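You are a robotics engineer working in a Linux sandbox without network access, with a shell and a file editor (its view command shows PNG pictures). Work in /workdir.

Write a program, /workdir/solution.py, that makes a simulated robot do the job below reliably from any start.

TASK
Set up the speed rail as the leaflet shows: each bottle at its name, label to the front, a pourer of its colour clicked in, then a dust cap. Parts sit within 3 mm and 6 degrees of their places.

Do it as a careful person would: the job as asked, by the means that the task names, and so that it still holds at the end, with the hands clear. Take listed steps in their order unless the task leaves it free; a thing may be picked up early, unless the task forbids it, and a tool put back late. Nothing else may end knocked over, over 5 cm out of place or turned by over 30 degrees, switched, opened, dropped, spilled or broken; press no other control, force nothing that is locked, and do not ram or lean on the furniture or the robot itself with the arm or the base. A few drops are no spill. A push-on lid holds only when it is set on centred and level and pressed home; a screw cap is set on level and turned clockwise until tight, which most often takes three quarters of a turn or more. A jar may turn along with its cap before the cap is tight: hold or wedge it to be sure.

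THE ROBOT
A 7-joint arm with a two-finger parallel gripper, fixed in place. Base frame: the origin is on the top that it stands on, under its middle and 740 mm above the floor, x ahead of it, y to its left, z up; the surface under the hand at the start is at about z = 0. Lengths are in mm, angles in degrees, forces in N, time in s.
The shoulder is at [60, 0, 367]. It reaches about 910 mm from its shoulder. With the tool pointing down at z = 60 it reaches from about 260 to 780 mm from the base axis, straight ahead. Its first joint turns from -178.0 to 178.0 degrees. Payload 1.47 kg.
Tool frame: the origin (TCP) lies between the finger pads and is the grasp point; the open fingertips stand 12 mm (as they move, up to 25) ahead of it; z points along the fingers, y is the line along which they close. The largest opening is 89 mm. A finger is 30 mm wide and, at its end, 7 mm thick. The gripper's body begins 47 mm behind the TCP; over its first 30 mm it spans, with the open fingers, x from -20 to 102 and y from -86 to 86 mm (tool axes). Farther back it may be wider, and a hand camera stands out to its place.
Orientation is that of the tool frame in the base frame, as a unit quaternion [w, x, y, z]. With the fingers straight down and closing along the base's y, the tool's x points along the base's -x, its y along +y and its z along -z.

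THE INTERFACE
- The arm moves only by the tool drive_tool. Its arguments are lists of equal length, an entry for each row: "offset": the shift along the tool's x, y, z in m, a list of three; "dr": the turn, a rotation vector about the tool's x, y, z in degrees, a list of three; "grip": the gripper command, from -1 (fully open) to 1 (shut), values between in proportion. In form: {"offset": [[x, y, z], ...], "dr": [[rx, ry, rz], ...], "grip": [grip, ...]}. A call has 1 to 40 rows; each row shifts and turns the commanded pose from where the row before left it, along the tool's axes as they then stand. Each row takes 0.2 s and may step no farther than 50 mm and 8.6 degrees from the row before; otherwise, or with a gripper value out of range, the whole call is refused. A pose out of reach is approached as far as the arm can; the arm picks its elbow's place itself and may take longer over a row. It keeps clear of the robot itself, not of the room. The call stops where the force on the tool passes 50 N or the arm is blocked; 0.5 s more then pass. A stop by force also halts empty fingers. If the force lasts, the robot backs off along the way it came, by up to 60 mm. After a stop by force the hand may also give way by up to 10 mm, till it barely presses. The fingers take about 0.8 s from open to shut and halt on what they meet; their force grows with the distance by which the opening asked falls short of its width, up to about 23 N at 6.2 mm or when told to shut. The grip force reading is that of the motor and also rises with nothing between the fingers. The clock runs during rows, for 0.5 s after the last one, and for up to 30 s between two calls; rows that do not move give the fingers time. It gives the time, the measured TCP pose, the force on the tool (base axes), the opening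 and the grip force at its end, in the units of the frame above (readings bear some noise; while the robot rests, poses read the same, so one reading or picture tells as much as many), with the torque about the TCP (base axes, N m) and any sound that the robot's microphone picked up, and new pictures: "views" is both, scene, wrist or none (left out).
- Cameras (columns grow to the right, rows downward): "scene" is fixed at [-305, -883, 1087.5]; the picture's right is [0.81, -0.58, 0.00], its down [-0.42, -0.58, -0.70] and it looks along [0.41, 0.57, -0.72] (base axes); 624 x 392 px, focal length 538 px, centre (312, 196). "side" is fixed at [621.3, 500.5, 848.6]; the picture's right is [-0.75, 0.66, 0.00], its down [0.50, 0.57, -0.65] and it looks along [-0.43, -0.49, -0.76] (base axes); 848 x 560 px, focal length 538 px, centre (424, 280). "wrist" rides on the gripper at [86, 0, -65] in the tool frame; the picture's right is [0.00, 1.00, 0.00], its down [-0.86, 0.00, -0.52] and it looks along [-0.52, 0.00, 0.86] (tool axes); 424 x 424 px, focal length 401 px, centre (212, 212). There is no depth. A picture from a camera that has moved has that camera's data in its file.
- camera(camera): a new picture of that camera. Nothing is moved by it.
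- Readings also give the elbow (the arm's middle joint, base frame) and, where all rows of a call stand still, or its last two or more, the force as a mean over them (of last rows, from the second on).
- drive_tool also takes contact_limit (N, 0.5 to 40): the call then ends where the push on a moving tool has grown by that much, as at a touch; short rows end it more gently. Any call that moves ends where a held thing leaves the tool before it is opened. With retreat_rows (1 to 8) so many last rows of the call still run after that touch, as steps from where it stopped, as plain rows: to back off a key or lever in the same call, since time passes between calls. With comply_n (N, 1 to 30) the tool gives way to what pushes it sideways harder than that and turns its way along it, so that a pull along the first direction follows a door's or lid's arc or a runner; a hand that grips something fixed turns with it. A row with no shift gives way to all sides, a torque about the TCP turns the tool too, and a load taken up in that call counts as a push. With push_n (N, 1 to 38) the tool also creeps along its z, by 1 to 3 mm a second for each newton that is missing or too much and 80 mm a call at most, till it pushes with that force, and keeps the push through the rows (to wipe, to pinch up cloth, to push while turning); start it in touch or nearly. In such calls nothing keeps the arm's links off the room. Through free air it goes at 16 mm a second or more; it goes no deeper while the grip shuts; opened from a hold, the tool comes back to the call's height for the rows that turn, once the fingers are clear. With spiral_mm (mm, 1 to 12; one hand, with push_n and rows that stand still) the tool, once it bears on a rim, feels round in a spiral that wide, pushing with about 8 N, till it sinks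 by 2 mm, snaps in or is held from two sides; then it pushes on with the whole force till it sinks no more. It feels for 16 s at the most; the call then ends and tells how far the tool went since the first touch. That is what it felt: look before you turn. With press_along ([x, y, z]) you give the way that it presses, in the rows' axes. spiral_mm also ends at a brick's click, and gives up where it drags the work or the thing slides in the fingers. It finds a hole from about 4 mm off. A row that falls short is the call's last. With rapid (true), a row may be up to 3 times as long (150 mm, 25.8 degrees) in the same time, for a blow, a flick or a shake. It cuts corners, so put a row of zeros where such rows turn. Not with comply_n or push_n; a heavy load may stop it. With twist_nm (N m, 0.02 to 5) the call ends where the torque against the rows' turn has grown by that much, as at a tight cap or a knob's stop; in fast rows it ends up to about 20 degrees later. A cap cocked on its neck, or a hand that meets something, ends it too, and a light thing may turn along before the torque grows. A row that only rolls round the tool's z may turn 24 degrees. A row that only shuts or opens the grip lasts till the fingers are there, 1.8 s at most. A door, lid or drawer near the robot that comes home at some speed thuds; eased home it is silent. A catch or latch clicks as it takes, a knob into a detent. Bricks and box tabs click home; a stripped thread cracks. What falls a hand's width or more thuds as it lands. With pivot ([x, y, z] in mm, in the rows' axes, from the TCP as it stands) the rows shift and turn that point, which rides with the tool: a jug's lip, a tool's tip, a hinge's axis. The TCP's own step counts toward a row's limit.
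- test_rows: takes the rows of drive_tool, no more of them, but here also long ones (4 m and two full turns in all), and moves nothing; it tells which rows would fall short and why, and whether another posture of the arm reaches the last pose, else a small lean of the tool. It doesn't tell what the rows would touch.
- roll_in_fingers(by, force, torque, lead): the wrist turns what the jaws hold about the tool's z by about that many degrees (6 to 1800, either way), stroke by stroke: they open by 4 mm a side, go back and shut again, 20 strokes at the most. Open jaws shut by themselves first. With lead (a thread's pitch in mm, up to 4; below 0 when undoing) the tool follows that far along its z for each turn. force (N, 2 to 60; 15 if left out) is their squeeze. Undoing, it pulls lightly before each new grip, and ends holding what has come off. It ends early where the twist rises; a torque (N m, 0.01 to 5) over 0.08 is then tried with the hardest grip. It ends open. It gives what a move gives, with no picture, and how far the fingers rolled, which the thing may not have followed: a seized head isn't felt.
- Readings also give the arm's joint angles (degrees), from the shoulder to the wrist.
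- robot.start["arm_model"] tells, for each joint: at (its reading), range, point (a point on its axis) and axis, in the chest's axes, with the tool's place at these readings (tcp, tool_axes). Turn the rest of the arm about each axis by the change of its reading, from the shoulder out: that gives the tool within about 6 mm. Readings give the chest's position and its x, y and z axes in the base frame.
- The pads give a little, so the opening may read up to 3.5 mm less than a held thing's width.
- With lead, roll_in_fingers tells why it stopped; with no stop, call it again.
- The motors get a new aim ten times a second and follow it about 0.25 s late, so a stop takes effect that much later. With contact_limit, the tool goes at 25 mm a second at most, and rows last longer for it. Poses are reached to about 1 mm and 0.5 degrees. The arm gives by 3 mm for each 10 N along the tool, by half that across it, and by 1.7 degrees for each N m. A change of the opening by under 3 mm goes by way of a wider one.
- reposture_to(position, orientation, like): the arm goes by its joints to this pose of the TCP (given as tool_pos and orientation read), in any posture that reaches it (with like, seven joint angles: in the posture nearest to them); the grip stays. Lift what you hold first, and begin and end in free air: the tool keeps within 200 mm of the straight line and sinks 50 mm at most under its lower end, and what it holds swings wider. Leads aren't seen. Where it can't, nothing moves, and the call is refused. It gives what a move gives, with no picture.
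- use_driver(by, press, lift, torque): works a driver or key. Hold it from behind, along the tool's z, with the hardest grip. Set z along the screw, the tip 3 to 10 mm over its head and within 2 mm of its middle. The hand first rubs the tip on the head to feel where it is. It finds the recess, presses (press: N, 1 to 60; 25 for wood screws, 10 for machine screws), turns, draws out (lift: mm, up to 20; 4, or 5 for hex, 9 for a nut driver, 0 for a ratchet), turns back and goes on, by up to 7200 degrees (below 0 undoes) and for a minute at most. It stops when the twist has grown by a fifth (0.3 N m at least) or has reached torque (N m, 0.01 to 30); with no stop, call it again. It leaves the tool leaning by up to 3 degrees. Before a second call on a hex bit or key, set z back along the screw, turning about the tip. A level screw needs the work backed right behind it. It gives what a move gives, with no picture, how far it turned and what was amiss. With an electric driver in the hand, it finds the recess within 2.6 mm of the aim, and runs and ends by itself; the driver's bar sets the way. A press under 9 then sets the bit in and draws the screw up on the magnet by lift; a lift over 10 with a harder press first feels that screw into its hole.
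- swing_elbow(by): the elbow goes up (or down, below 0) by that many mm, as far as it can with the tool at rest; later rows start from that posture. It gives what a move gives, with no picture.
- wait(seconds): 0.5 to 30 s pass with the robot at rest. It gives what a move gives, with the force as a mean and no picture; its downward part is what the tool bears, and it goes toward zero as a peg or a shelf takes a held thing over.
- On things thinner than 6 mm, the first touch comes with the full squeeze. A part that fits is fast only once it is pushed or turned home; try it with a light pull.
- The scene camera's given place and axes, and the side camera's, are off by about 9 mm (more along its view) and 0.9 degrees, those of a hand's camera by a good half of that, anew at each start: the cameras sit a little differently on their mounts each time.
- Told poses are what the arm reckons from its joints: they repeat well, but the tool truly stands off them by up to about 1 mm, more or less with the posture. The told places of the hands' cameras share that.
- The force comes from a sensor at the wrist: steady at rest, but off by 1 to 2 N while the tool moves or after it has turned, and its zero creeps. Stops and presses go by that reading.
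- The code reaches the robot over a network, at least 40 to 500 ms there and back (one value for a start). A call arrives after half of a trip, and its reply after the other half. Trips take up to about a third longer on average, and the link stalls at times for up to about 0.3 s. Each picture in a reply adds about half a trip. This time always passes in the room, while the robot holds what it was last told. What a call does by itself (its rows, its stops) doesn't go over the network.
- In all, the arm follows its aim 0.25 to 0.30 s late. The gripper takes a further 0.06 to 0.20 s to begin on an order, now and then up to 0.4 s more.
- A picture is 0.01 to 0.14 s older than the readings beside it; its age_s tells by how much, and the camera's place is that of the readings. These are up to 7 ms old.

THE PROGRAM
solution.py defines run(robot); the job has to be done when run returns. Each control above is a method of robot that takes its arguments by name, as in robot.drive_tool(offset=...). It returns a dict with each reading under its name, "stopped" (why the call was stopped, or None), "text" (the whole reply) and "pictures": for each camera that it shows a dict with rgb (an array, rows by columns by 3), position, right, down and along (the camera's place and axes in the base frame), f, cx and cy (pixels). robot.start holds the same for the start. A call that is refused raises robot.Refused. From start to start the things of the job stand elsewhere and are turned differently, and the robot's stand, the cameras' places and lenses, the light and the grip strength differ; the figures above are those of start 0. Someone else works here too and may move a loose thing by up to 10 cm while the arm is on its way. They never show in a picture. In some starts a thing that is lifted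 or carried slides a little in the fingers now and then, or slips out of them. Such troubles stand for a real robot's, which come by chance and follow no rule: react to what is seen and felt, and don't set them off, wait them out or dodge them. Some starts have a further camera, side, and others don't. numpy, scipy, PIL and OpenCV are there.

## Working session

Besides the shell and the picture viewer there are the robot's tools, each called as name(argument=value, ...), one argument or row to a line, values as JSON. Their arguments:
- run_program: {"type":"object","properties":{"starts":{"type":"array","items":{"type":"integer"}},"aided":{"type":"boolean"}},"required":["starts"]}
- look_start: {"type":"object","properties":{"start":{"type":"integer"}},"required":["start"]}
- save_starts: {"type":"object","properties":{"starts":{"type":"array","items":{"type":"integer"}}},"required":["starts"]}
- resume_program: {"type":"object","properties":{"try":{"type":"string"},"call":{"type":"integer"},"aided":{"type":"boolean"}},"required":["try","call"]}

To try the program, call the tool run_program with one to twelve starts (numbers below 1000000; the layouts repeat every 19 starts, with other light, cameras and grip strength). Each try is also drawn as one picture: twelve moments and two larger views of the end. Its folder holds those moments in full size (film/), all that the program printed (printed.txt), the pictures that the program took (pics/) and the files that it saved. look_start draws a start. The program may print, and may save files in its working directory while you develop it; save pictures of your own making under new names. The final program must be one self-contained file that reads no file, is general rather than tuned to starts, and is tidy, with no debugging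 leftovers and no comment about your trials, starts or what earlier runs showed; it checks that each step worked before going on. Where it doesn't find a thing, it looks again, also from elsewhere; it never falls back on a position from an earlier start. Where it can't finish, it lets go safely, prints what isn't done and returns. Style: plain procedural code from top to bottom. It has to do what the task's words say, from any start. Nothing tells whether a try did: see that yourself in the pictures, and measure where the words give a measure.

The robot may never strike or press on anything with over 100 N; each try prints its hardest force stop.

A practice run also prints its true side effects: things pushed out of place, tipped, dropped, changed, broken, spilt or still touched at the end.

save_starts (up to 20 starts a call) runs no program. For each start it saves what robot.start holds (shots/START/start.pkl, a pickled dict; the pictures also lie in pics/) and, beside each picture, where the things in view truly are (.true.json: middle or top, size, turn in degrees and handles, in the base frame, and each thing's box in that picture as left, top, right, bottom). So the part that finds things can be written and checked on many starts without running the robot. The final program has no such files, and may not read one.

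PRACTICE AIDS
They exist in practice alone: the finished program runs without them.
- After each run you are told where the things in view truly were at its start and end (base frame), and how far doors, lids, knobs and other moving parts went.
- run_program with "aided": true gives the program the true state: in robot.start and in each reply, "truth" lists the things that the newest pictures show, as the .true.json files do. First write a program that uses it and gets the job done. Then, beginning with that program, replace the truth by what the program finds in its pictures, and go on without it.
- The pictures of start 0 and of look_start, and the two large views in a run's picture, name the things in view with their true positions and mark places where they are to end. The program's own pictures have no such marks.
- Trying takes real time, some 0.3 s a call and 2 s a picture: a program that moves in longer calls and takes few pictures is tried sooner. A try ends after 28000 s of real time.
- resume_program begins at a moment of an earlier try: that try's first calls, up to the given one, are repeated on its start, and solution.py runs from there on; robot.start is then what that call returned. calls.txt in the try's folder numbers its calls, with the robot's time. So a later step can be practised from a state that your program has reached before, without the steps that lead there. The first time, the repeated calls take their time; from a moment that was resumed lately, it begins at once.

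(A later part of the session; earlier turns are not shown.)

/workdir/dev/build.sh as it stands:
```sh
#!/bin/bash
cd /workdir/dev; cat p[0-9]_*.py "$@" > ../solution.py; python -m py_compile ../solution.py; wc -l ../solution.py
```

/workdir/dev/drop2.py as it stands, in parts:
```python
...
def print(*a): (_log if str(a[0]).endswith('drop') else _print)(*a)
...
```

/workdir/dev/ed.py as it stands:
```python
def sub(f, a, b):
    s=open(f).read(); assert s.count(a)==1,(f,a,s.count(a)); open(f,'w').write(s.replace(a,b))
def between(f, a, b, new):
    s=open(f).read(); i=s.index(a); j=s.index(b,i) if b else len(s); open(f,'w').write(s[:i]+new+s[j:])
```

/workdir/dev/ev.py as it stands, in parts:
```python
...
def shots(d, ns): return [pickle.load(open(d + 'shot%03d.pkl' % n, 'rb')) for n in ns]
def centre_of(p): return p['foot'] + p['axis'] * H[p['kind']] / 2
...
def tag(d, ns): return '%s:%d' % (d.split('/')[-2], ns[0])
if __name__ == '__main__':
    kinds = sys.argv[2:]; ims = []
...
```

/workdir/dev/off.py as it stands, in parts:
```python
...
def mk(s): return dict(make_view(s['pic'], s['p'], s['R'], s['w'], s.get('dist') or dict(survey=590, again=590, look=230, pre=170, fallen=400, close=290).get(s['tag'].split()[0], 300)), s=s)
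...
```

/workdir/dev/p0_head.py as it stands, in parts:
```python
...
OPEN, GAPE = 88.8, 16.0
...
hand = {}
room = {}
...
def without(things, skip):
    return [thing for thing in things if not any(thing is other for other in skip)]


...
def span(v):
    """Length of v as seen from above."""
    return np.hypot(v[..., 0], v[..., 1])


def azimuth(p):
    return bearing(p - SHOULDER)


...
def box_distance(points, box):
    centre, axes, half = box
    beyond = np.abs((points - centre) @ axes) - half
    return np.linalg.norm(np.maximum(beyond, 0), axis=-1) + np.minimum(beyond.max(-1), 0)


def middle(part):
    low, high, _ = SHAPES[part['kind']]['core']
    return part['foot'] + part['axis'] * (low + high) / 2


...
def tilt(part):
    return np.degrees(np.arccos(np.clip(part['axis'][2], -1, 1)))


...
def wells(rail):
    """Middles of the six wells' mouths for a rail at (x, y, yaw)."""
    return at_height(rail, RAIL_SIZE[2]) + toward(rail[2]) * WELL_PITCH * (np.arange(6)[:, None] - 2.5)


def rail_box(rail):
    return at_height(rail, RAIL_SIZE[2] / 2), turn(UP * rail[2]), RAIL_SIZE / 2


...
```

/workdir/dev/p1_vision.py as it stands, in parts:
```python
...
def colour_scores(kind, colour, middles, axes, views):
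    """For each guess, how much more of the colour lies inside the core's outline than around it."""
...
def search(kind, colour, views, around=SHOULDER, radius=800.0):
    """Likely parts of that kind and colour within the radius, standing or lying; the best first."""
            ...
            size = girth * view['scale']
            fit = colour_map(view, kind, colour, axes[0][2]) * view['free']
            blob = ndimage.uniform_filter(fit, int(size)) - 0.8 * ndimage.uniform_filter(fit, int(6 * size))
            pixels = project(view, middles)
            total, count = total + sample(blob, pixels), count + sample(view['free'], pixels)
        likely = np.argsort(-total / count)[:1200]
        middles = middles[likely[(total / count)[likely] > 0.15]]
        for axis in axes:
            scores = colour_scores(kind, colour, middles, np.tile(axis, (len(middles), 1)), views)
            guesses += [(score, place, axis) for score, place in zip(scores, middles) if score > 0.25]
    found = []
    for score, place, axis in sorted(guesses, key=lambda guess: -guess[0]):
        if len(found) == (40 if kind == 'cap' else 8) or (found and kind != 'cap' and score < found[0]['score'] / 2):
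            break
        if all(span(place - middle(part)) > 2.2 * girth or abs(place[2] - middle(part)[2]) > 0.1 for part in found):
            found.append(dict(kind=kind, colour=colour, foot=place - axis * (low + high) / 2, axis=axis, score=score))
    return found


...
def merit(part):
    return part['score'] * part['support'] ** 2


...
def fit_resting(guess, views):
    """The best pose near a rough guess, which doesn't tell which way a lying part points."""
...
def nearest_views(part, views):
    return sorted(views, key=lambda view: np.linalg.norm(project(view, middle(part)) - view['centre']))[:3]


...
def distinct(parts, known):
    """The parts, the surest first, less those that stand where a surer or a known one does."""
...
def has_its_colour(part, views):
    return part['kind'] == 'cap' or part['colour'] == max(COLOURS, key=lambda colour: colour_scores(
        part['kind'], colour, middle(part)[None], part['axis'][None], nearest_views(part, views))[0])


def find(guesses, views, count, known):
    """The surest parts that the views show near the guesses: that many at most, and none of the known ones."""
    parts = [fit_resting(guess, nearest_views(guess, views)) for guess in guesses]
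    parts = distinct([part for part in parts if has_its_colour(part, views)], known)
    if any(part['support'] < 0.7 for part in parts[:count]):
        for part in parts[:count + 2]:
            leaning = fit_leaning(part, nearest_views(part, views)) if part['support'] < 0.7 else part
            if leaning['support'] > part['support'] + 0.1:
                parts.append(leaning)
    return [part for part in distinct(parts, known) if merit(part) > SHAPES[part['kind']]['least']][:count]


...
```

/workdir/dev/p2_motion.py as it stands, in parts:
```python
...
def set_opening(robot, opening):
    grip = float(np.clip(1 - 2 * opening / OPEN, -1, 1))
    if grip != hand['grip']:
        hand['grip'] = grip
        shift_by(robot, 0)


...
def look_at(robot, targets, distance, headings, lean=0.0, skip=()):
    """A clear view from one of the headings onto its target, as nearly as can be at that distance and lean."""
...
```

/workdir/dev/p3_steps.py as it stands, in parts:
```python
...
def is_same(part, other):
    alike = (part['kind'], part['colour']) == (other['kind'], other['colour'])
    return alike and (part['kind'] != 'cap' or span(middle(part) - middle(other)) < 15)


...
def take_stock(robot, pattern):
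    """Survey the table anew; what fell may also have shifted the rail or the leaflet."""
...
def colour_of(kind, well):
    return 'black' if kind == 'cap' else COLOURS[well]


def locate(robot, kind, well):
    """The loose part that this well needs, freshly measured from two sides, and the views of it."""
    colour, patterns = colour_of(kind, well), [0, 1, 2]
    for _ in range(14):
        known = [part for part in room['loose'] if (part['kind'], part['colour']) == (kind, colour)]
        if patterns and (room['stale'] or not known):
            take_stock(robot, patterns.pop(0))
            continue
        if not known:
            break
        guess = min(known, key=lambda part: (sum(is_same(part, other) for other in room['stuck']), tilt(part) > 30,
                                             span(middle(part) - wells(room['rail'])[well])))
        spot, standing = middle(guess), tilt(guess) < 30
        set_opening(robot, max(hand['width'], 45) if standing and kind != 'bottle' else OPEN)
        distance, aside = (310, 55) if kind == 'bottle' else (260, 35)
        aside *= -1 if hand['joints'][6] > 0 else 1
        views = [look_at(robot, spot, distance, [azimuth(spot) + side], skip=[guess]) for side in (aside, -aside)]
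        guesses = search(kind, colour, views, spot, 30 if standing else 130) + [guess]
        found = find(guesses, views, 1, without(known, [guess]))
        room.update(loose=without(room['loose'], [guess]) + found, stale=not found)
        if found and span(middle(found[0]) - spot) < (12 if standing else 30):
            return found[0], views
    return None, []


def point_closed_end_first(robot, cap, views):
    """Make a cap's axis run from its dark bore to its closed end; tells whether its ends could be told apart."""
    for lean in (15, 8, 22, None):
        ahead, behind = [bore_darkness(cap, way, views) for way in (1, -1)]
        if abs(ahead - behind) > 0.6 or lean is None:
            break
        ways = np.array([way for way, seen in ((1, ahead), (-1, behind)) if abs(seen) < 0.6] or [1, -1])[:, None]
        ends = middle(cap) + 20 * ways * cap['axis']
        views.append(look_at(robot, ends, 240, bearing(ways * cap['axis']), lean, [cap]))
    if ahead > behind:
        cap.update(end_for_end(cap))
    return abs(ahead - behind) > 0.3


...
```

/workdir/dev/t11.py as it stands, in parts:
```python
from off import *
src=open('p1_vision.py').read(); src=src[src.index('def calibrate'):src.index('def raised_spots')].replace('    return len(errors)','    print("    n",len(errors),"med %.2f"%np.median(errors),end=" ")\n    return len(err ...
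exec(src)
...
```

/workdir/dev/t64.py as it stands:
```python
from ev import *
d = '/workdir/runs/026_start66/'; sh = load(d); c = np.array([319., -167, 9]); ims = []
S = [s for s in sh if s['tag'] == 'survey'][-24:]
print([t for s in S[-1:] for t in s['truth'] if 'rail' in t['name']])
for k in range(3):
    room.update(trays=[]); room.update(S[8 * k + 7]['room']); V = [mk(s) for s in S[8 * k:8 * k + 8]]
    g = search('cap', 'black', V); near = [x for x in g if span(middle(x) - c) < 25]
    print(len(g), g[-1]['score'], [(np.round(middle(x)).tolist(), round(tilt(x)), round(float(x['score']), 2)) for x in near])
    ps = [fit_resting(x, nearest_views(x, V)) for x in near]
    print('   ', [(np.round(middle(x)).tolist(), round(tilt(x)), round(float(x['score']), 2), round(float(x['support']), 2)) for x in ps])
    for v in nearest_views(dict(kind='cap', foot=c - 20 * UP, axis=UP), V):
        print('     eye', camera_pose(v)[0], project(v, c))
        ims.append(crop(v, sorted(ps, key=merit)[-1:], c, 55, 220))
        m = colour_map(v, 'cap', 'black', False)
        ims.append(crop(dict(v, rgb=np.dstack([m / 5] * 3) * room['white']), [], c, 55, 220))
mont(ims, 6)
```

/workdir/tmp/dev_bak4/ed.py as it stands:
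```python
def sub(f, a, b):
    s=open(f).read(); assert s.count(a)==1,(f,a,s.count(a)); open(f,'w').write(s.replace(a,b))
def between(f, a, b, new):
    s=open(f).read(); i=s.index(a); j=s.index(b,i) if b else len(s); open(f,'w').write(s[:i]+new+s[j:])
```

View /workdir/tmp/m.png

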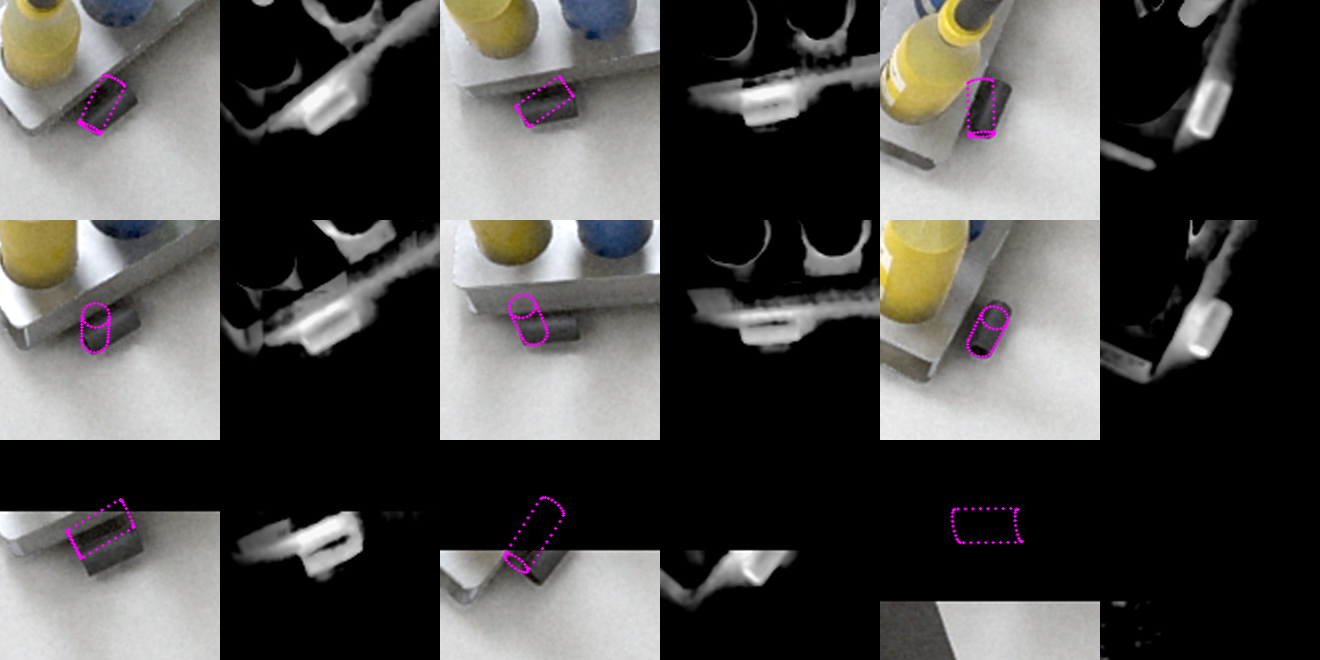

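```bash
cd /workdir/dev && cat > /tmp/e3.py <<'EOF'
from ed import *
sub('p1_vision.py', """            scores = colour_scores(kind, colour, middles, np.tile(axis, (len(middles), 1)), views)
""", """            scores = colour_scores(kind, colour, middles, np.tile(axis, (len(middles), 1)), views)
            if kind != 'bottle':
                # What seems to lie within the rail is a mirror image in its steel.
                ends = middles + np.multiply.outer([-1, 1], axis * max((high - low) / 2 - girth, 0))[:, None]
                scores *= box_distance(ends, rail_box(room['rail'])).min(0) > girth - 2.5
""")
EOF
PYTHONPATH=. python /tmp/e3.py; python t64.py; python mkset.py; cat uq.sh
```

```text
[{'name': 'speed rail', 'centre': [266.0, -3.0, 21.0], 'size': [444.0, 84.0, 42.0], 'yaw': -93.0, 'tilt': 0, 'foot_top_z': [0.0, 42.0]}]
40 0.6199345 [([308.0, -171.0, 21.0], 90, 0.74), ([308.0, -189.0, 32.0], 0, 0.72), ([308.0, -156.0, 22.0], 0, 0.72), ([308.0, -165.0, 10.0], 90, 0.71), ([308.0, -159.0, 32.0], 0, 0.67), ([308.0, -186.0, 22.0], 0, 0.67), ([311.0, -143.0, 21.0], 90, 0.66)]
    [([304.0, -173.0, 21.0], 91, 0.76, 0.4), ([309.0, -194.0, 34.0], 0, 0.55, 0.56), ([308.0, -155.0, 21.0], 0, 0.74, 0.49), ([311.0, -166.0, 10.0], 89, 0.63, 0.55), ([307.0, -156.0, 32.0], 0, 0.61, 0.43), ([307.0, -190.0, 22.0], 0, 0.68, 0.51), ([307.0, -143.0, 21.0], 91, 0.71, 0.45)]
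     eye [ 364.3  -281.87  609.69] [171.67 261.1 ]
     eye [ 461.3  -106.4   610.74] [270.24 268.76]
     eye [ 195.94 -391.29  609.3 ] [ 81.79 298.47]
40 0.47766054 [([311.0, -174.0, 21.0], 90, 0.65), ([321.0, -162.0, 10.0], 90, 0.57), ([315.0, -183.0, 22.0], 0, 0.55), ([315.0, -186.0, 32.0], 0, 0.54), ([315.0, -183.0, 10.0], 90, 0.54), ([311.0, -149.0, 21.0], 90, 0.51)]
    [([313.0, -174.0, 21.0], 89, 0.59, 0.46), ([325.0, -165.0, 9.0], 89, 0.29, 0.47), ([318.0, -179.0, 23.0], 0, 0.53, 0.5), ([317.0, -186.0, 35.0], 0, 0.57, 0.43), ([317.0, -181.0, 11.0], 90, 0.62, 0.36), ([308.0, -146.0, 22.0], 91, 0.53, 0.33)]
     eye [ 504.79 -328.99  518.67] [193.17 226.11]
     eye [606.41 -82.47 518.99] [294.34 243.45]
     eye [ 296.64 -499.03  518.93] [ 95.9 255.6]
40 0.6122725 [([308.0, -168.0, 21.0], 90, 0.71), ([315.0, -186.0, 10.0], 90, 0.67), ([318.0, -180.0, 32.0], 0, 0.62), ([321.0, -162.0, 10.0], 90, 0.62), ([318.0, -177.0, 22.0], 0, 0.62), ([318.0, -186.0, 21.0], 90, 0.61)]
    [([308.0, -166.0, 21.0], 90, 0.69, 0.59), ([318.0, -183.0, 10.0], 90, 0.52, 0.4), ([320.0, -179.0, 30.0], 0, 0.59, 0.57), ([320.0, -166.0, 10.0], 89, 0.49, 0.5), ([319.0, -178.0, 22.0], 0, 0.6, 0.59), ([318.0, -184.0, 21.0], 90, 0.63, 0.44)]
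     eye [ 472.53 -207.58  578.59] [232.23 404.4 ]
     eye [ 327.1  -376.74  577.61] [121.31 423.88]
     eye [521.37  11.33 578.08] [340.29 449.37]
853 278 Counter({('cap', False): 207, ('pourer', None): 182, ('cap', True): 112, ('pourer', True): 95, ('bottle', True): 84, ('bottle', False): 82, ('pourer', False): 78, ('cap', None): 13})
awk '{k=$1" "substr($2,1,11)" "$4$5$6$7; s[k]++; if(s[k]==1){o[++n]=k; l[k]=$0}} END{for(i=1;i<=n;i++) print l[o[i]], "x" s[o[i]]}'
```

View /workdir/tmp/m.png

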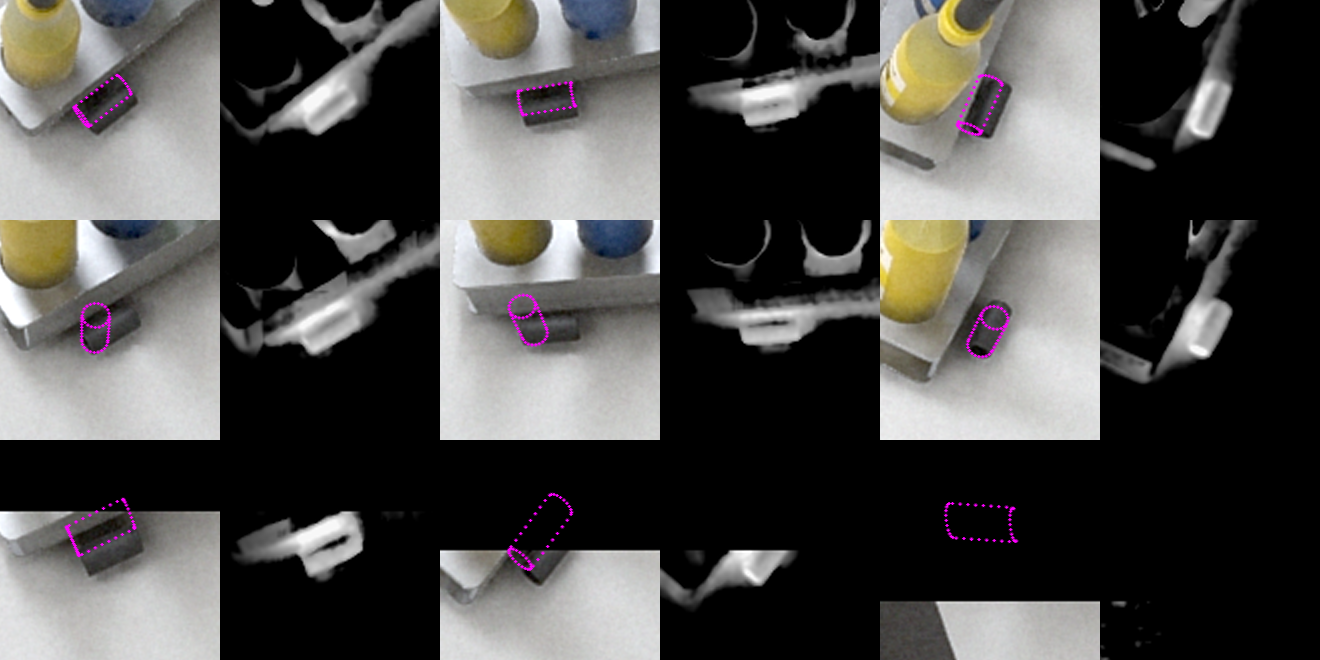

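```bash
cd /workdir/dev && cat > /tmp/e3.py <<'EOF'
from ed import *
between('p1_vision.py', "            if kind != 'bottle':\n                # What seems", "            guesses += [(score", "")
EOF
PYTHONPATH=. python /tmp/e3.py; cat > t65.py <<'EOF'
from ev import *
def one(a):
    d, ns, T, k = a; S = shots(d, ns); room.update(trays=[]); room.update(shots(d, [k])[0]['room']); V = [mk(s) for s in S]
    out = []
    for sort in {t[:2] for t in T if t[3] > 20}:
        TT = [t for t in T if t[:2] == sort]
        g = search(*sort, V)
        f = find(g, V, len(TT), [])
        miss = [t for t in TT if t[3] > 20 and not any(span(centre_of(p) - t[2]) < (25 if sort[0] == 'cap' else 60) for p in f)]
        if miss:
            ps = distinct([fit_resting(x, nearest_views(x, V)) for x in g], [p for p in f if any(span(centre_of(p) - t[2]) < 25 for t in TT)])
            for t in miss:
                r = [(i, round(merit(p), 2)) for i, p in enumerate(ps) if span(centre_of(p) - t[2]) < 60][:2]
                out.append('%s z%.0f %s %s %s rank %s top %.2f' % (tag(d, ns), S[0]['p'][2], sort, t[2], t[3], r, merit(ps[0]) if ps else 0))
    return out
if __name__ == '__main__':
    C = [c for c in surv if any(t[3] > 20 for t in c[2])]
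    for o in mp.Pool(2).imap(one, C):
        for l in o: print(l.replace('np.float64', ''), flush=True)
EOF
timeout 1500 python t65.py > ../tmp/t65.txt 2>&1; cat ../tmp/t65.txt
```

```text
Still running in the background as job /tmp/bash_jobs.1000/48ea6730fbbb (pid 9049).
```

```bash
cat /workdir/tmp/t65.txt
```

```text
017_start19:135 z520 ('cap', 'black') [588. 147.   9.] 90 rank [] top 0.13
017_start19:158 z520 ('cap', 'black') [588. 147.   9.] 90 rank [(0, np.float32(0.21))] top 0.21
017_start19:181 z520 ('cap', 'black') [588. 147.   9.] 90 rank [(0, np.float32(0.21))] top 0.21
022_start51:154 z520 ('pourer', 'orange') [ 3. 77. 14.] 90 rank [] top 0.05
022_start51:162 z450 ('pourer', 'orange') [ 3. 77. 14.] 90 rank [] top 0.04
022_start51:170 z480 ('pourer', 'orange') [ 3. 77. 14.] 90 rank [] top 0.05
022_start51:200 z520 ('pourer', 'orange') [ 3. 77. 14.] 90 rank [] top 0.06
022_start51:318 z520 ('pourer', 'orange') [ 3. 77. 14.] 90 rank [] top 0.05
022_start51:334 z520 ('pourer', 'orange') [ 3. 77. 14.] 90 rank [] top 0.04
022_start51:364 z520 ('pourer', 'orange') [ 3. 77. 14.] 90 rank [] top 0.06
022_start51:441 z519 ('pourer', 'orange') [ 3. 77. 14.] 90 rank [] top 0.05
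022_start52:56 z481 ('bottle', 'green') [193.   2.  80.] 67 rank [] top 0.03
022_start52:96 z480 ('bottle', 'green') [193.   3.  80.] 67 rank [] top 0.03
024_start53:182 z450 ('cap', 'black') [302. 642.   9.] 90 rank [] top 0.21
024_start56:76 z520 ('cap', 'black') [ 212. -371.   10.] 90 rank [(1, np.float32(0.15))] top 0.18
024_start56:101 z520 ('cap', 'black') [ 212. -371.   10.] 90 rank [(0, np.float32(0.19))] top 0.19
024_start56:111 z450 ('cap', 'black') [ 212. -371.   10.] 90 rank [(0, np.float32(0.12)), (3, np.float32(0.07))] top 0.12
024_start56:119 z480 ('cap', 'black') [ 212. -371.   10.] 90 rank [(0, np.float32(0.17))] top 0.17
024_start56:287 z450 ('cap', 'black') [ 212. -371.   10.] 90 rank [(0, np.float32(0.19))] top 0.19
024_start56:295 z480 ('cap', 'black') [ 212. -371.   10.] 90 rank [(0, np.float32(0.24))] top 0.24
024_start56:396 z480 ('cap', 'black') [282. -72.   9.] 89 rank [] top 0.15
024_start56:396 z480 ('cap', 'black') [ 212. -371.   10.] 90 rank [(1, np.float32(0.15))] top 0.15
024_start56:434 z480 ('cap', 'black') [282. -72.   9.] 89 rank [] top 0.11
024_start56:472 z480 ('cap', 'black') [282. -72.   9.] 89 rank [] top 0.11
024_start56:498 z450 ('cap', 'black') [ 485. -501.    9.] 89 rank [] top 0.18
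024_start56:508 z480 ('cap', 'black') [282. -72.   9.] 89 rank [] top 0.10
024_start56:544 z480 ('cap', 'black') [282. -72.   9.] 89 rank [] top 0.09
024_start56:582 z480 ('cap', 'black') [282. -72.   9.] 89 rank [] top 0.14
026_start66:279 z520 ('cap', 'black') [ 319. -167.    9.] 89 rank [(1, np.float32(0.23)), (2, np.float32(0.2))] top 0.36
026_start66:306 z520 ('cap', 'black') [ 319. -167.    9.] 89 rank [(2, np.float32(0.2)), (3, np.float32(0.18))] top 0.31
026_start66:316 z450 ('cap', 'black') [ 319. -167.    9.] 89 rank [(2, np.float32(0.1)), (5, np.float32(0.1))] top 0.21
026_start66:326 z480 ('cap', 'black') [ 319. -167.    9.] 89 rank [(1, np.float32(0.21))] top 0.29
026_start67:282 z450 ('cap', 'black') [271. 271.  14.] 105 rank [(0, np.float32(0.13)), (3, np.float32(0.06))] top 0.13
```

```bash
cd /workdir/dev && cat > /tmp/e4.py <<'EOF'
from ed import *
sub('p1_vision.py', '''def find(guesses, views, count, known):
    """The surest parts that the views show near the guesses: that many at most, and none of the known ones."""
    parts = [fit_resting(guess, nearest_views(guess, views)) for guess in guesses]
    parts = distinct([part for part in parts if has_its_colour(part, views)], known)
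''', '''def candidates(guesses, views, known):
    parts = [fit_resting(guess, nearest_views(guess, views)) for guess in guesses]
    return distinct([part for part in parts if has_its_colour(part, views)], known)


def find(guesses, views, count, known):
    """The surest parts that the views show near the guesses: that many at most, and none of the known ones."""
    parts = candidates(guesses, views, known)
''')
between('p3_steps.py', 'def locate', 'def point_closed', '''def look_closely(robot, guess):
    """Two views of the place where a part is thought to be."""
    spot, is_bottle = middle(guess), guess['kind'] == 'bottle'
    set_opening(robot, OPEN if is_bottle or tilt(guess) > 30 else max(hand['width'], 45))
    distance, aside = (310, 55) if is_bottle else (260, 35)
    aside *= -1 if hand['joints'][6] > 0 else 1
    return [look_at(robot, spot, distance, [azimuth(spot) + side], skip=[guess]) for side in (aside, -aside)]


def locate(robot, kind, well):
    """The loose part that this well needs, freshly measured, and the views of it.

    If it is not where it is listed, the table is surveyed anew; last of all, faint likenesses get a close look.
    """
    colour, patterns, hunches = colour_of(kind, well), [0, 1, 2], []
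    for _ in range(22):
        known = [part for part in room['loose'] if (part['kind'], part['colour']) == (kind, colour)]
        if patterns and (room['stale'] or not known):
            take_stock(robot, patterns.pop(0))
            hunches += candidates(search(kind, colour, room['views']), room['views'], hunches)[:3]
            continue
        if not known + hunches:
            break
        known.sort(key=lambda part: (sum(is_same(part, other) for other in room['stuck']), tilt(part) > 30,
                                     span(middle(part) - wells(room['rail'])[well])))
        guess = (known or hunches).pop(0)
        views, (radius, leeway) = look_closely(robot, guess), (30, 12) if tilt(guess) < 30 else (130, 30)
        found = find(search(kind, colour, views, middle(guess), radius) + [guess], views, 1, known)
        room.update(loose=without(room['loose'], [guess]) + found, stale=not found)
        if found and span(middle(found[0]) - middle(guess)) < leeway:
            return found[0], views
    return None, []


''')
EOF
PYTHONPATH=. python /tmp/e4.py; grep -n "no place to look" /workdir/runs/0*/printed.txt | head
```

```text
(no output)
```

```bash
cd /workdir/dev && cat > /tmp/e5.py <<'EOF'
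from ed import *
sub('p3_steps.py', '''        guess = (known or hunches).pop(0)
        views, (radius, leeway) = look_closely(robot, guess), (30, 12) if tilt(guess) < 30 else (130, 30)
        found = find(search(kind, colour, views, middle(guess), radius) + [guess], views, 1, known)
''', '''        guess, found = (known or hunches).pop(0), []
        radius, leeway = (30, 12) if tilt(guess) < 30 else (130, 30)
        with suppress(RuntimeError):
            views = look_closely(robot, guess)
            found = find(search(kind, colour, views, middle(guess), radius) + [guess], views, 1, known)
''')
EOF
PYTHONPATH=. python /tmp/e5.py; ./build.sh hooks.py drop2.py
```

```text
1591 ../solution.py
```

run_program(
  starts=[66,68,69,70,71,72],
  aided=true,
)

```text
start 66: the program ran to its end; ended at 2524 s after 1436 calls; force stops 0; side effects: sr lime was dropped, not set down; sr berry was dropped, not set down; sr orange was dropped, not set down; sr lemon was dropped, not set down; picture: runs/028_start66/film.png
truly, at the start (base frame, mm): speed rail middle [266.0, -4.0, 21.0], turned -93.0 degrees; cola syrup bottle middle [292.0, 286.0, 78.0], turned -75.0 degrees; dust cap middle [199.0, -441.0, 33.0], turned -82.0 degrees; orange syrup bottle middle [106.0, -257.0, 78.0], turned -122.0 degrees; dust cap middle [144.0, 381.0, 33.0], turned 146.0 degrees; berry syrup bottle middle [387.0, 268.0, 78.0], turned -86.0 degrees; dust cap middle [211.0, 392.0, 33.0], turned -97.0 degrees; lime syrup bottle middle [287.0, -280.0, 78.0], turned -59.0 degrees; dust cap middle [253.0, -435.0, 33.0], turned -102.0 degrees; tonic syrup bottle middle [437.0, -263.0, 78.0], turned -113.0 degrees; dust cap middle [290.0, -462.0, 33.0], turned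 61.0 degrees; lemon syrup bottle middle [136.0, 248.0, 78.0], turned -152.0 degrees; dust cap middle [273.0, 381.0, 33.0], turned 25.0 degrees; brown pourer middle [206.0, -370.0, 37.0], turned 168.0 degrees; orange pourer middle [261.0, 431.0, 37.0], turned 172.0 degrees; red pourer middle [142.0, 447.0, 37.0], turned 172.0 degrees
truly, at the end (base frame, mm): speed rail middle [266.0, -4.0, 21.0], turned -93.0 degrees; cola syrup bottle middle [278.0, 177.0, 84.0], turned -94.0 degrees; dust cap middle [261.0, -112.0, 195.0], turned -13.0 degrees; orange syrup bottle middle [273.0, 104.0, 84.0], turned -93.0 degrees; dust cap middle [279.0, 177.0, 195.0], turned 13.0 degrees; berry syrup bottle middle [269.0, 32.0, 84.0], turned -92.0 degrees; dust cap middle [269.0, 32.0, 195.0], turned -166.0 degrees; lime syrup bottle middle [264.0, -40.0, 84.0], turned -93.0 degrees; tonic syrup bottle middle [261.0, -112.0, 84.0], turned -92.0 degrees; dust cap middle [274.0, 104.0, 195.0], turned 126.0 degrees; lemon syrup bottle middle [256.0, -183.0, 84.0], turned -93.0 degrees; dust cap middle [257.0, -183.0, 195.0], turned 48.0 degrees; brown pourer middle [278.0, 177.0, 175.0], turned -174.0 degrees; orange pourer middle [273.0, 104.0, 175.0], turned -61.0 degrees; red pourer middle [269.0, 32.0, 175.0], turned 132.0 degrees; green pourer middle [300.0, -59.0, 75.0], turned -149.0 degrees
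lime pourer: the hand can't get at it
berry pourer: the fingers did not close on the pourer
lime pourer: the hand can't get at it
orange cap: the fingers did not close on the cap
lemon cap: the fingers did not close on the cap
Not done: lime pourer, lime cap

start 68: the program ran to its end; ended at 1942 s after 1202 calls; force stops 0; side effects: none; picture: runs/028_start68/film.png
truly, at the start (base frame, mm): speed rail middle [259.0, -125.0, 21.0], turned -132.0 degrees; cola syrup bottle middle [472.0, 66.0, 78.0], turned -121.0 degrees; dust cap middle [-48.0, -436.0, 33.0], turned -135.0 degrees; orange syrup bottle middle [-3.0, -259.0, 78.0], turned -143.0 degrees; dust cap middle [526.0, 150.0, 33.0], turned -118.0 degrees; berry syrup bottle middle [507.0, -31.0, 78.0], turned -140.0 degrees; dust cap middle [595.0, 113.0, 33.0], turned -41.0 degrees; lime syrup bottle middle [76.0, -330.0, 78.0], turned -104.0 degrees; dust cap middle [-5.0, -478.0, 33.0], turned -135.0 degrees; tonic syrup bottle middle [190.0, -421.0, 78.0], turned -96.0 degrees; dust cap middle [37.0, -520.0, 33.0], turned -135.0 degrees; lemon syrup bottle middle [383.0, 161.0, 78.0], turned -141.0 degrees; dust cap middle [632.0, 94.0, 33.0], turned -118.0 degrees; brown pourer middle [-11.0, -398.0, 37.0], turned 135.0 degrees; orange pourer middle [657.0, 141.0, 37.0], turned 152.0 degrees; red pourer middle [551.0, 197.0, 37.0], turned 152.0 degrees
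truly, at the end (base frame, mm): speed rail middle [259.0, -125.0, 21.0], turned -132.0 degrees; cola syrup bottle middle [382.0, 8.0, 84.0], turned -133.0 degrees; dust cap middle [236.0, -153.0, 195.0], turned -69.0 degrees; orange syrup bottle middle [333.0, -45.0, 84.0], turned -132.0 degrees; dust cap middle [333.0, -45.0, 195.0], turned 85.0 degrees; berry syrup bottle middle [284.0, -98.0, 84.0], turned -133.0 degrees; dust cap middle [285.0, -98.0, 195.0], turned -82.0 degrees; lime syrup bottle middle [235.0, -153.0, 84.0], turned -132.0 degrees; dust cap middle [382.0, 9.0, 195.0], turned -132.0 degrees; tonic syrup bottle middle [188.0, -207.0, 84.0], turned -133.0 degrees; dust cap middle [189.0, -207.0, 195.0], turned -86.0 degrees; lemon syrup bottle middle [140.0, -260.0, 84.0], turned -134.0 degrees; dust cap middle [140.0, -260.0, 195.0], turned -172.0 degrees; brown pourer middle [382.0, 8.0, 175.0], turned 126.0 degrees; orange pourer middle [333.0, -45.0, 175.0], turned -132.0 degrees; red pourer middle [284.0, -98.0, 175.0], turned 93.0 degrees
The speed rail is set up.

start 69: the program ran to its end; ended at 2327 s after 1215 calls; force stops 0; side effects: none; picture: runs/028_start69/film.png
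truly, at the start (base frame, mm): speed rail middle [252.0, -101.0, 21.0], turned -91.0 degrees; cola syrup bottle middle [299.0, 188.0, 78.0], turned -77.0 degrees; dust cap middle [146.0, -515.0, 33.0], turned -115.0 degrees; orange syrup bottle middle [130.0, -284.0, 78.0], turned -145.0 degrees; dust cap middle [260.0, 259.0, 33.0], turned -85.0 degrees; berry syrup bottle middle [401.0, 169.0, 78.0], turned -131.0 degrees; dust cap middle [320.0, 265.0, 33.0], turned -85.0 degrees; lime syrup bottle middle [287.0, -380.0, 78.0], turned -63.0 degrees; dust cap middle [201.0, -541.0, 33.0], turned -115.0 degrees; tonic syrup bottle middle [364.0, -264.0, 78.0], turned 141.0 degrees; dust cap middle [265.0, -575.0, 33.0], turned 130.0 degrees; lemon syrup bottle middle [180.0, 180.0, 78.0], turned -124.0 degrees; dust cap middle [380.0, 270.0, 33.0], turned -85.0 degrees; brown pourer middle [168.0, -467.0, 37.0], turned 155.0 degrees; orange pourer middle [375.0, 323.0, 37.0], turned -175.0 degrees; red pourer middle [255.0, 312.0, 37.0], turned -175.0 degrees
truly, at the end (base frame, mm): speed rail middle [252.0, -101.0, 21.0], turned -91.0 degrees; cola syrup bottle middle [255.0, 79.0, 84.0], turned -90.0 degrees; dust cap middle [254.0, -66.0, 195.0], turned -38.0 degrees; orange syrup bottle middle [254.0, 7.0, 84.0], turned -89.0 degrees; dust cap middle [253.0, -210.0, 195.0], turned -91.0 degrees; berry syrup bottle middle [254.0, -65.0, 84.0], turned -90.0 degrees; dust cap middle [254.0, 6.0, 195.0], turned -134.0 degrees; lime syrup bottle middle [253.0, -137.0, 84.0], turned -90.0 degrees; dust cap middle [255.0, 79.0, 195.0], turned -38.0 degrees; tonic syrup bottle middle [252.0, -209.0, 84.0], turned -90.0 degrees; dust cap middle [254.0, -137.0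, 195.0], turned -130.0 degrees; lemon syrup bottle middle [249.0, -280.0, 84.0], turned -89.0 degrees; dust cap middle [250.0, -281.0, 195.0], turned -90.0 degrees; brown pourer middle [255.0, 79.0, 175.0], turned -133.0 degrees; orange pourer middle [254.0, 7.0, 175.0], turned -114.0 degrees; red pourer middle [254.0, -65.0, 175.0], turned 144.0 degrees
berry cap: the fingers did not close on the cap
The speed rail is set up.

start 70: the program ran to its end; ended at 2242 s after 1319 calls; force stops 1, the hardest at 50 N; side effects: sr dust on the floor; picture: runs/028_start70/film.png
truly, at the start (base frame, mm): speed rail middle [258.0, -5.0, 21.0], turned -86.0 degrees; cola syrup bottle middle [287.0, 280.0, 78.0], turned -76.0 degrees; dust cap middle [183.0, -426.0, 33.0], turned -117.0 degrees; orange syrup bottle middle [132.0, -238.0, 78.0], turned -117.0 degrees; dust cap middle [234.0, 402.0, 33.0], turned -106.0 degrees; berry syrup bottle middle [396.0, 266.0, 78.0], turned -105.0 degrees; dust cap middle [271.0, 385.0, 33.0], turned -167.0 degrees; lime syrup bottle middle [287.0, -280.0, 78.0], turned -59.0 degrees; dust cap middle [232.0, -465.0, 33.0], turned -74.0 degrees; tonic syrup bottle middle [387.0, -254.0, 78.0], turned -95.0 degrees; dust cap middle [290.0, -480.0, 33.0], turned -117.0 degrees; lemon syrup bottle middle [118.0, 282.0, 78.0], turned -120.0 degrees; dust cap middle [349.0, 368.0, 33.0], turned -106.0 degrees; brown pourer middle [207.0, -379.0, 37.0], turned 153.0 degrees; orange pourer middle [364.0, 419.0, 37.0], turned 164.0 degrees; red pourer middle [249.0, 453.0, 37.0], turned 164.0 degrees
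truly, at the end (base frame, mm): speed rail middle [258.0, -5.0, 21.0], turned -86.0 degrees; cola syrup bottle middle [247.0, 176.0, 84.0], turned -86.0 degrees; dust cap middle [262.0, -40.0, 195.0], turned -20.0 degrees; orange syrup bottle middle [252.0, 103.0, 84.0], turned -86.0 degrees; dust cap middle [251.0, 104.0, 195.0], turned -169.0 degrees; berry syrup bottle middle [257.0, 33.0, 84.0], turned -87.0 degrees; dust cap middle [247.0, 176.0, 195.0], turned -154.0 degrees; lime syrup bottle middle [262.0, -40.0, 84.0], turned -85.0 degrees; dust cap middle [266.0, -113.0, 195.0], turned 1.0 degrees; tonic syrup bottle middle [266.0, -113.0, 84.0], turned -86.0 degrees; dust cap middle [501.0, -728.0, -731.0], turned -117.0 degrees; lemon syrup bottle middle [271.0, -185.0, 84.0], turned -86.0 degrees; dust cap middle [257.0, 33.0, 195.0], turned -152.0 degrees; brown pourer middle [247.0, 176.0, 175.0], turned -113.0 degrees; orange pourer middle [252.0, 103.0, 175.0], turned -162.0 degrees; red pourer middle [257.0, 33.0, 175.0], turned -139.0 degrees
berry pourer: the pourer does not go in
tonic pourer: the fingers did not close on the pourer
tonic pourer: the fingers did not close on the pourer
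lemon cap: the fingers did not close on the cap
lemon cap: the hand can't get at it
lemon cap: the hand can't get at it
Not done: lemon cap

start 71: the program ran to its end; ended at 2756 s after 1550 calls; force stops 0; side effects: none; picture: runs/028_start71/film.png
truly, at the start (base frame, mm): speed rail middle [228.0, 2.0, 21.0], turned -88.0 degrees; cola syrup bottle middle [347.0, 185.0, 78.0], turned -79.0 degrees; dust cap middle [189.0, -423.0, 33.0], turned -91.0 degrees; orange syrup bottle middle [117.0, -275.0, 78.0], turned -110.0 degrees; dust cap middle [286.0, 422.0, 33.0], turned -82.0 degrees; berry syrup bottle middle [428.0, 272.0, 78.0], turned 100.0 degrees; dust cap middle [353.0, 393.0, 33.0], turned -123.0 degrees; lime syrup bottle middle [224.0, -273.0, 78.0], turned -62.0 degrees; dust cap middle [249.0, -424.0, 33.0], turned -91.0 degrees; tonic syrup bottle middle [424.0, -286.0, 78.0], turned -88.0 degrees; dust cap middle [309.0, -425.0, 33.0], turned -91.0 degrees; lemon syrup bottle middle [108.0, 266.0, 78.0], turned -95.0 degrees; dust cap middle [403.0, 360.0, 33.0], turned -123.0 degrees; brown pourer middle [190.0, -370.0, 37.0], turned 179.0 degrees; orange pourer middle [432.0, 405.0, 37.0], turned 147.0 degrees; red pourer middle [331.0, 470.0, 37.0], turned 147.0 degrees
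truly, at the end (base frame, mm): speed rail middle [228.0, 2.0, 21.0], turned -88.0 degrees; cola syrup bottle middle [220.0, 183.0, 84.0], turned -89.0 degrees; dust cap middle [229.0, -34.0, 195.0], turned -16.0 degrees; orange syrup bottle middle [223.0, 110.0, 84.0], turned -87.0 degrees; dust cap middle [226.0, 37.0, 195.0], turned -104.0 degrees; berry syrup bottle middle [225.0, 37.0, 84.0], turned -86.0 degrees; dust cap middle [220.0, 182.0, 195.0], turned 50.0 degrees; lime syrup bottle middle [230.0, -33.0, 84.0], turned -87.0 degrees; dust cap middle [235.0, -177.0, 195.0], turned 67.0 degrees; tonic syrup bottle middle [234.0, -106.0, 84.0], turned -89.0 degrees; dust cap middle [224.0, 110.0, 195.0], turned -39.0 degrees; lemon syrup bottle middle [234.0, -176.0, 84.0], turned -87.0 degrees; dust cap middle [235.0, -106.0, 195.0], turned 85.0 degrees; brown pourer middle [220.0, 183.0, 175.0], turned -144.0 degrees; orange pourer middle [223.0, 110.0, 175.0], turned 172.0 degrees; red pourer middle [225.0, 37.0, 175.0], turned 34.0 degrees
tonic pourer: the pourer is no longer where it was
cola pourer: the pourer slipped out of the fingers
tonic cap: the cap is no longer where it was
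The speed rail is set up.

start 72: the program ran to its end; ended at 3147 s after 1942 calls; force stops 0; side effects: none; picture: runs/028_start72/film.png
truly, at the start (base frame, mm): speed rail middle [229.0, 102.0, 21.0], turned -104.0 degrees; cola syrup bottle middle [287.0, 380.0, 78.0], turned -76.0 degrees; dust cap middle [245.0, -385.0, 33.0], turned -61.0 degrees; orange syrup bottle middle [118.0, -176.0, 78.0], turned -130.0 degrees; dust cap middle [171.0, 473.0, 33.0], turned -84.0 degrees; berry syrup bottle middle [418.0, 367.0, 78.0], turned -75.0 degrees; dust cap middle [238.0, 495.0, 33.0], turned 86.0 degrees; lime syrup bottle middle [279.0, -179.0, 78.0], turned -62.0 degrees; dust cap middle [297.0, -356.0, 33.0], turned -61.0 degrees; tonic syrup bottle middle [396.0, -171.0, 78.0], turned -114.0 degrees; dust cap middle [350.0, -327.0, 33.0], turned -61.0 degrees; lemon syrup bottle middle [97.0, 393.0, 78.0], turned -77.0 degrees; dust cap middle [290.0, 485.0, 33.0], turned -84.0 degrees; brown pourer middle [219.0, -339.0, 37.0], turned -151.0 degrees; orange pourer middle [285.0, 538.0, 37.0], turned -174.0 degrees; red pourer middle [165.0, 526.0, 37.0], turned -174.0 degrees
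truly, at the end (base frame, mm): speed rail middle [228.0, 102.0, 21.0], turned -103.0 degrees; cola syrup bottle middle [268.0, 279.0, 84.0], turned -138.0 degrees; dust cap middle [187.0, -72.0, 195.0], turned -8.0 degrees; orange syrup bottle middle [252.0, 206.0, 84.0], turned -120.0 degrees; dust cap middle [268.0, 279.0, 195.0], turned 149.0 degrees; berry syrup bottle middle [235.0, 137.0, 84.0], turned -103.0 degrees; dust cap middle [235.0, 136.0, 195.0], turned -68.0 degrees; lime syrup bottle middle [220.0, 67.0, 84.0], turned -103.0 degrees; dust cap middle [201.0, -2.0, 195.0], turned -20.0 degrees; tonic syrup bottle middle [201.0, -2.0, 84.0], turned -101.0 degrees; dust cap middle [252.0, 206.0, 195.0], turned 137.0 degrees; lemon syrup bottle middle [186.0, -72.0, 84.0], turned -105.0 degrees; dust cap middle [221.0, 67.0, 195.0], turned -163.0 degrees; brown pourer middle [268.0, 279.0, 175.0], turned -108.0 degrees; orange pourer middle [252.0, 206.0, 175.0], turned 137.0 degrees; red pourer middle [235.0, 137.0, 175.0], turned 92.0 degrees
orange bottle: the bottle slipped out of the fingers
cola pourer: the fingers did not close on the pourer
berry cap: the hand can't get at it
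orange cap: the hand can't get at it
cola cap: the hand met something on its way down to the cap
The speed rail is set up.
```

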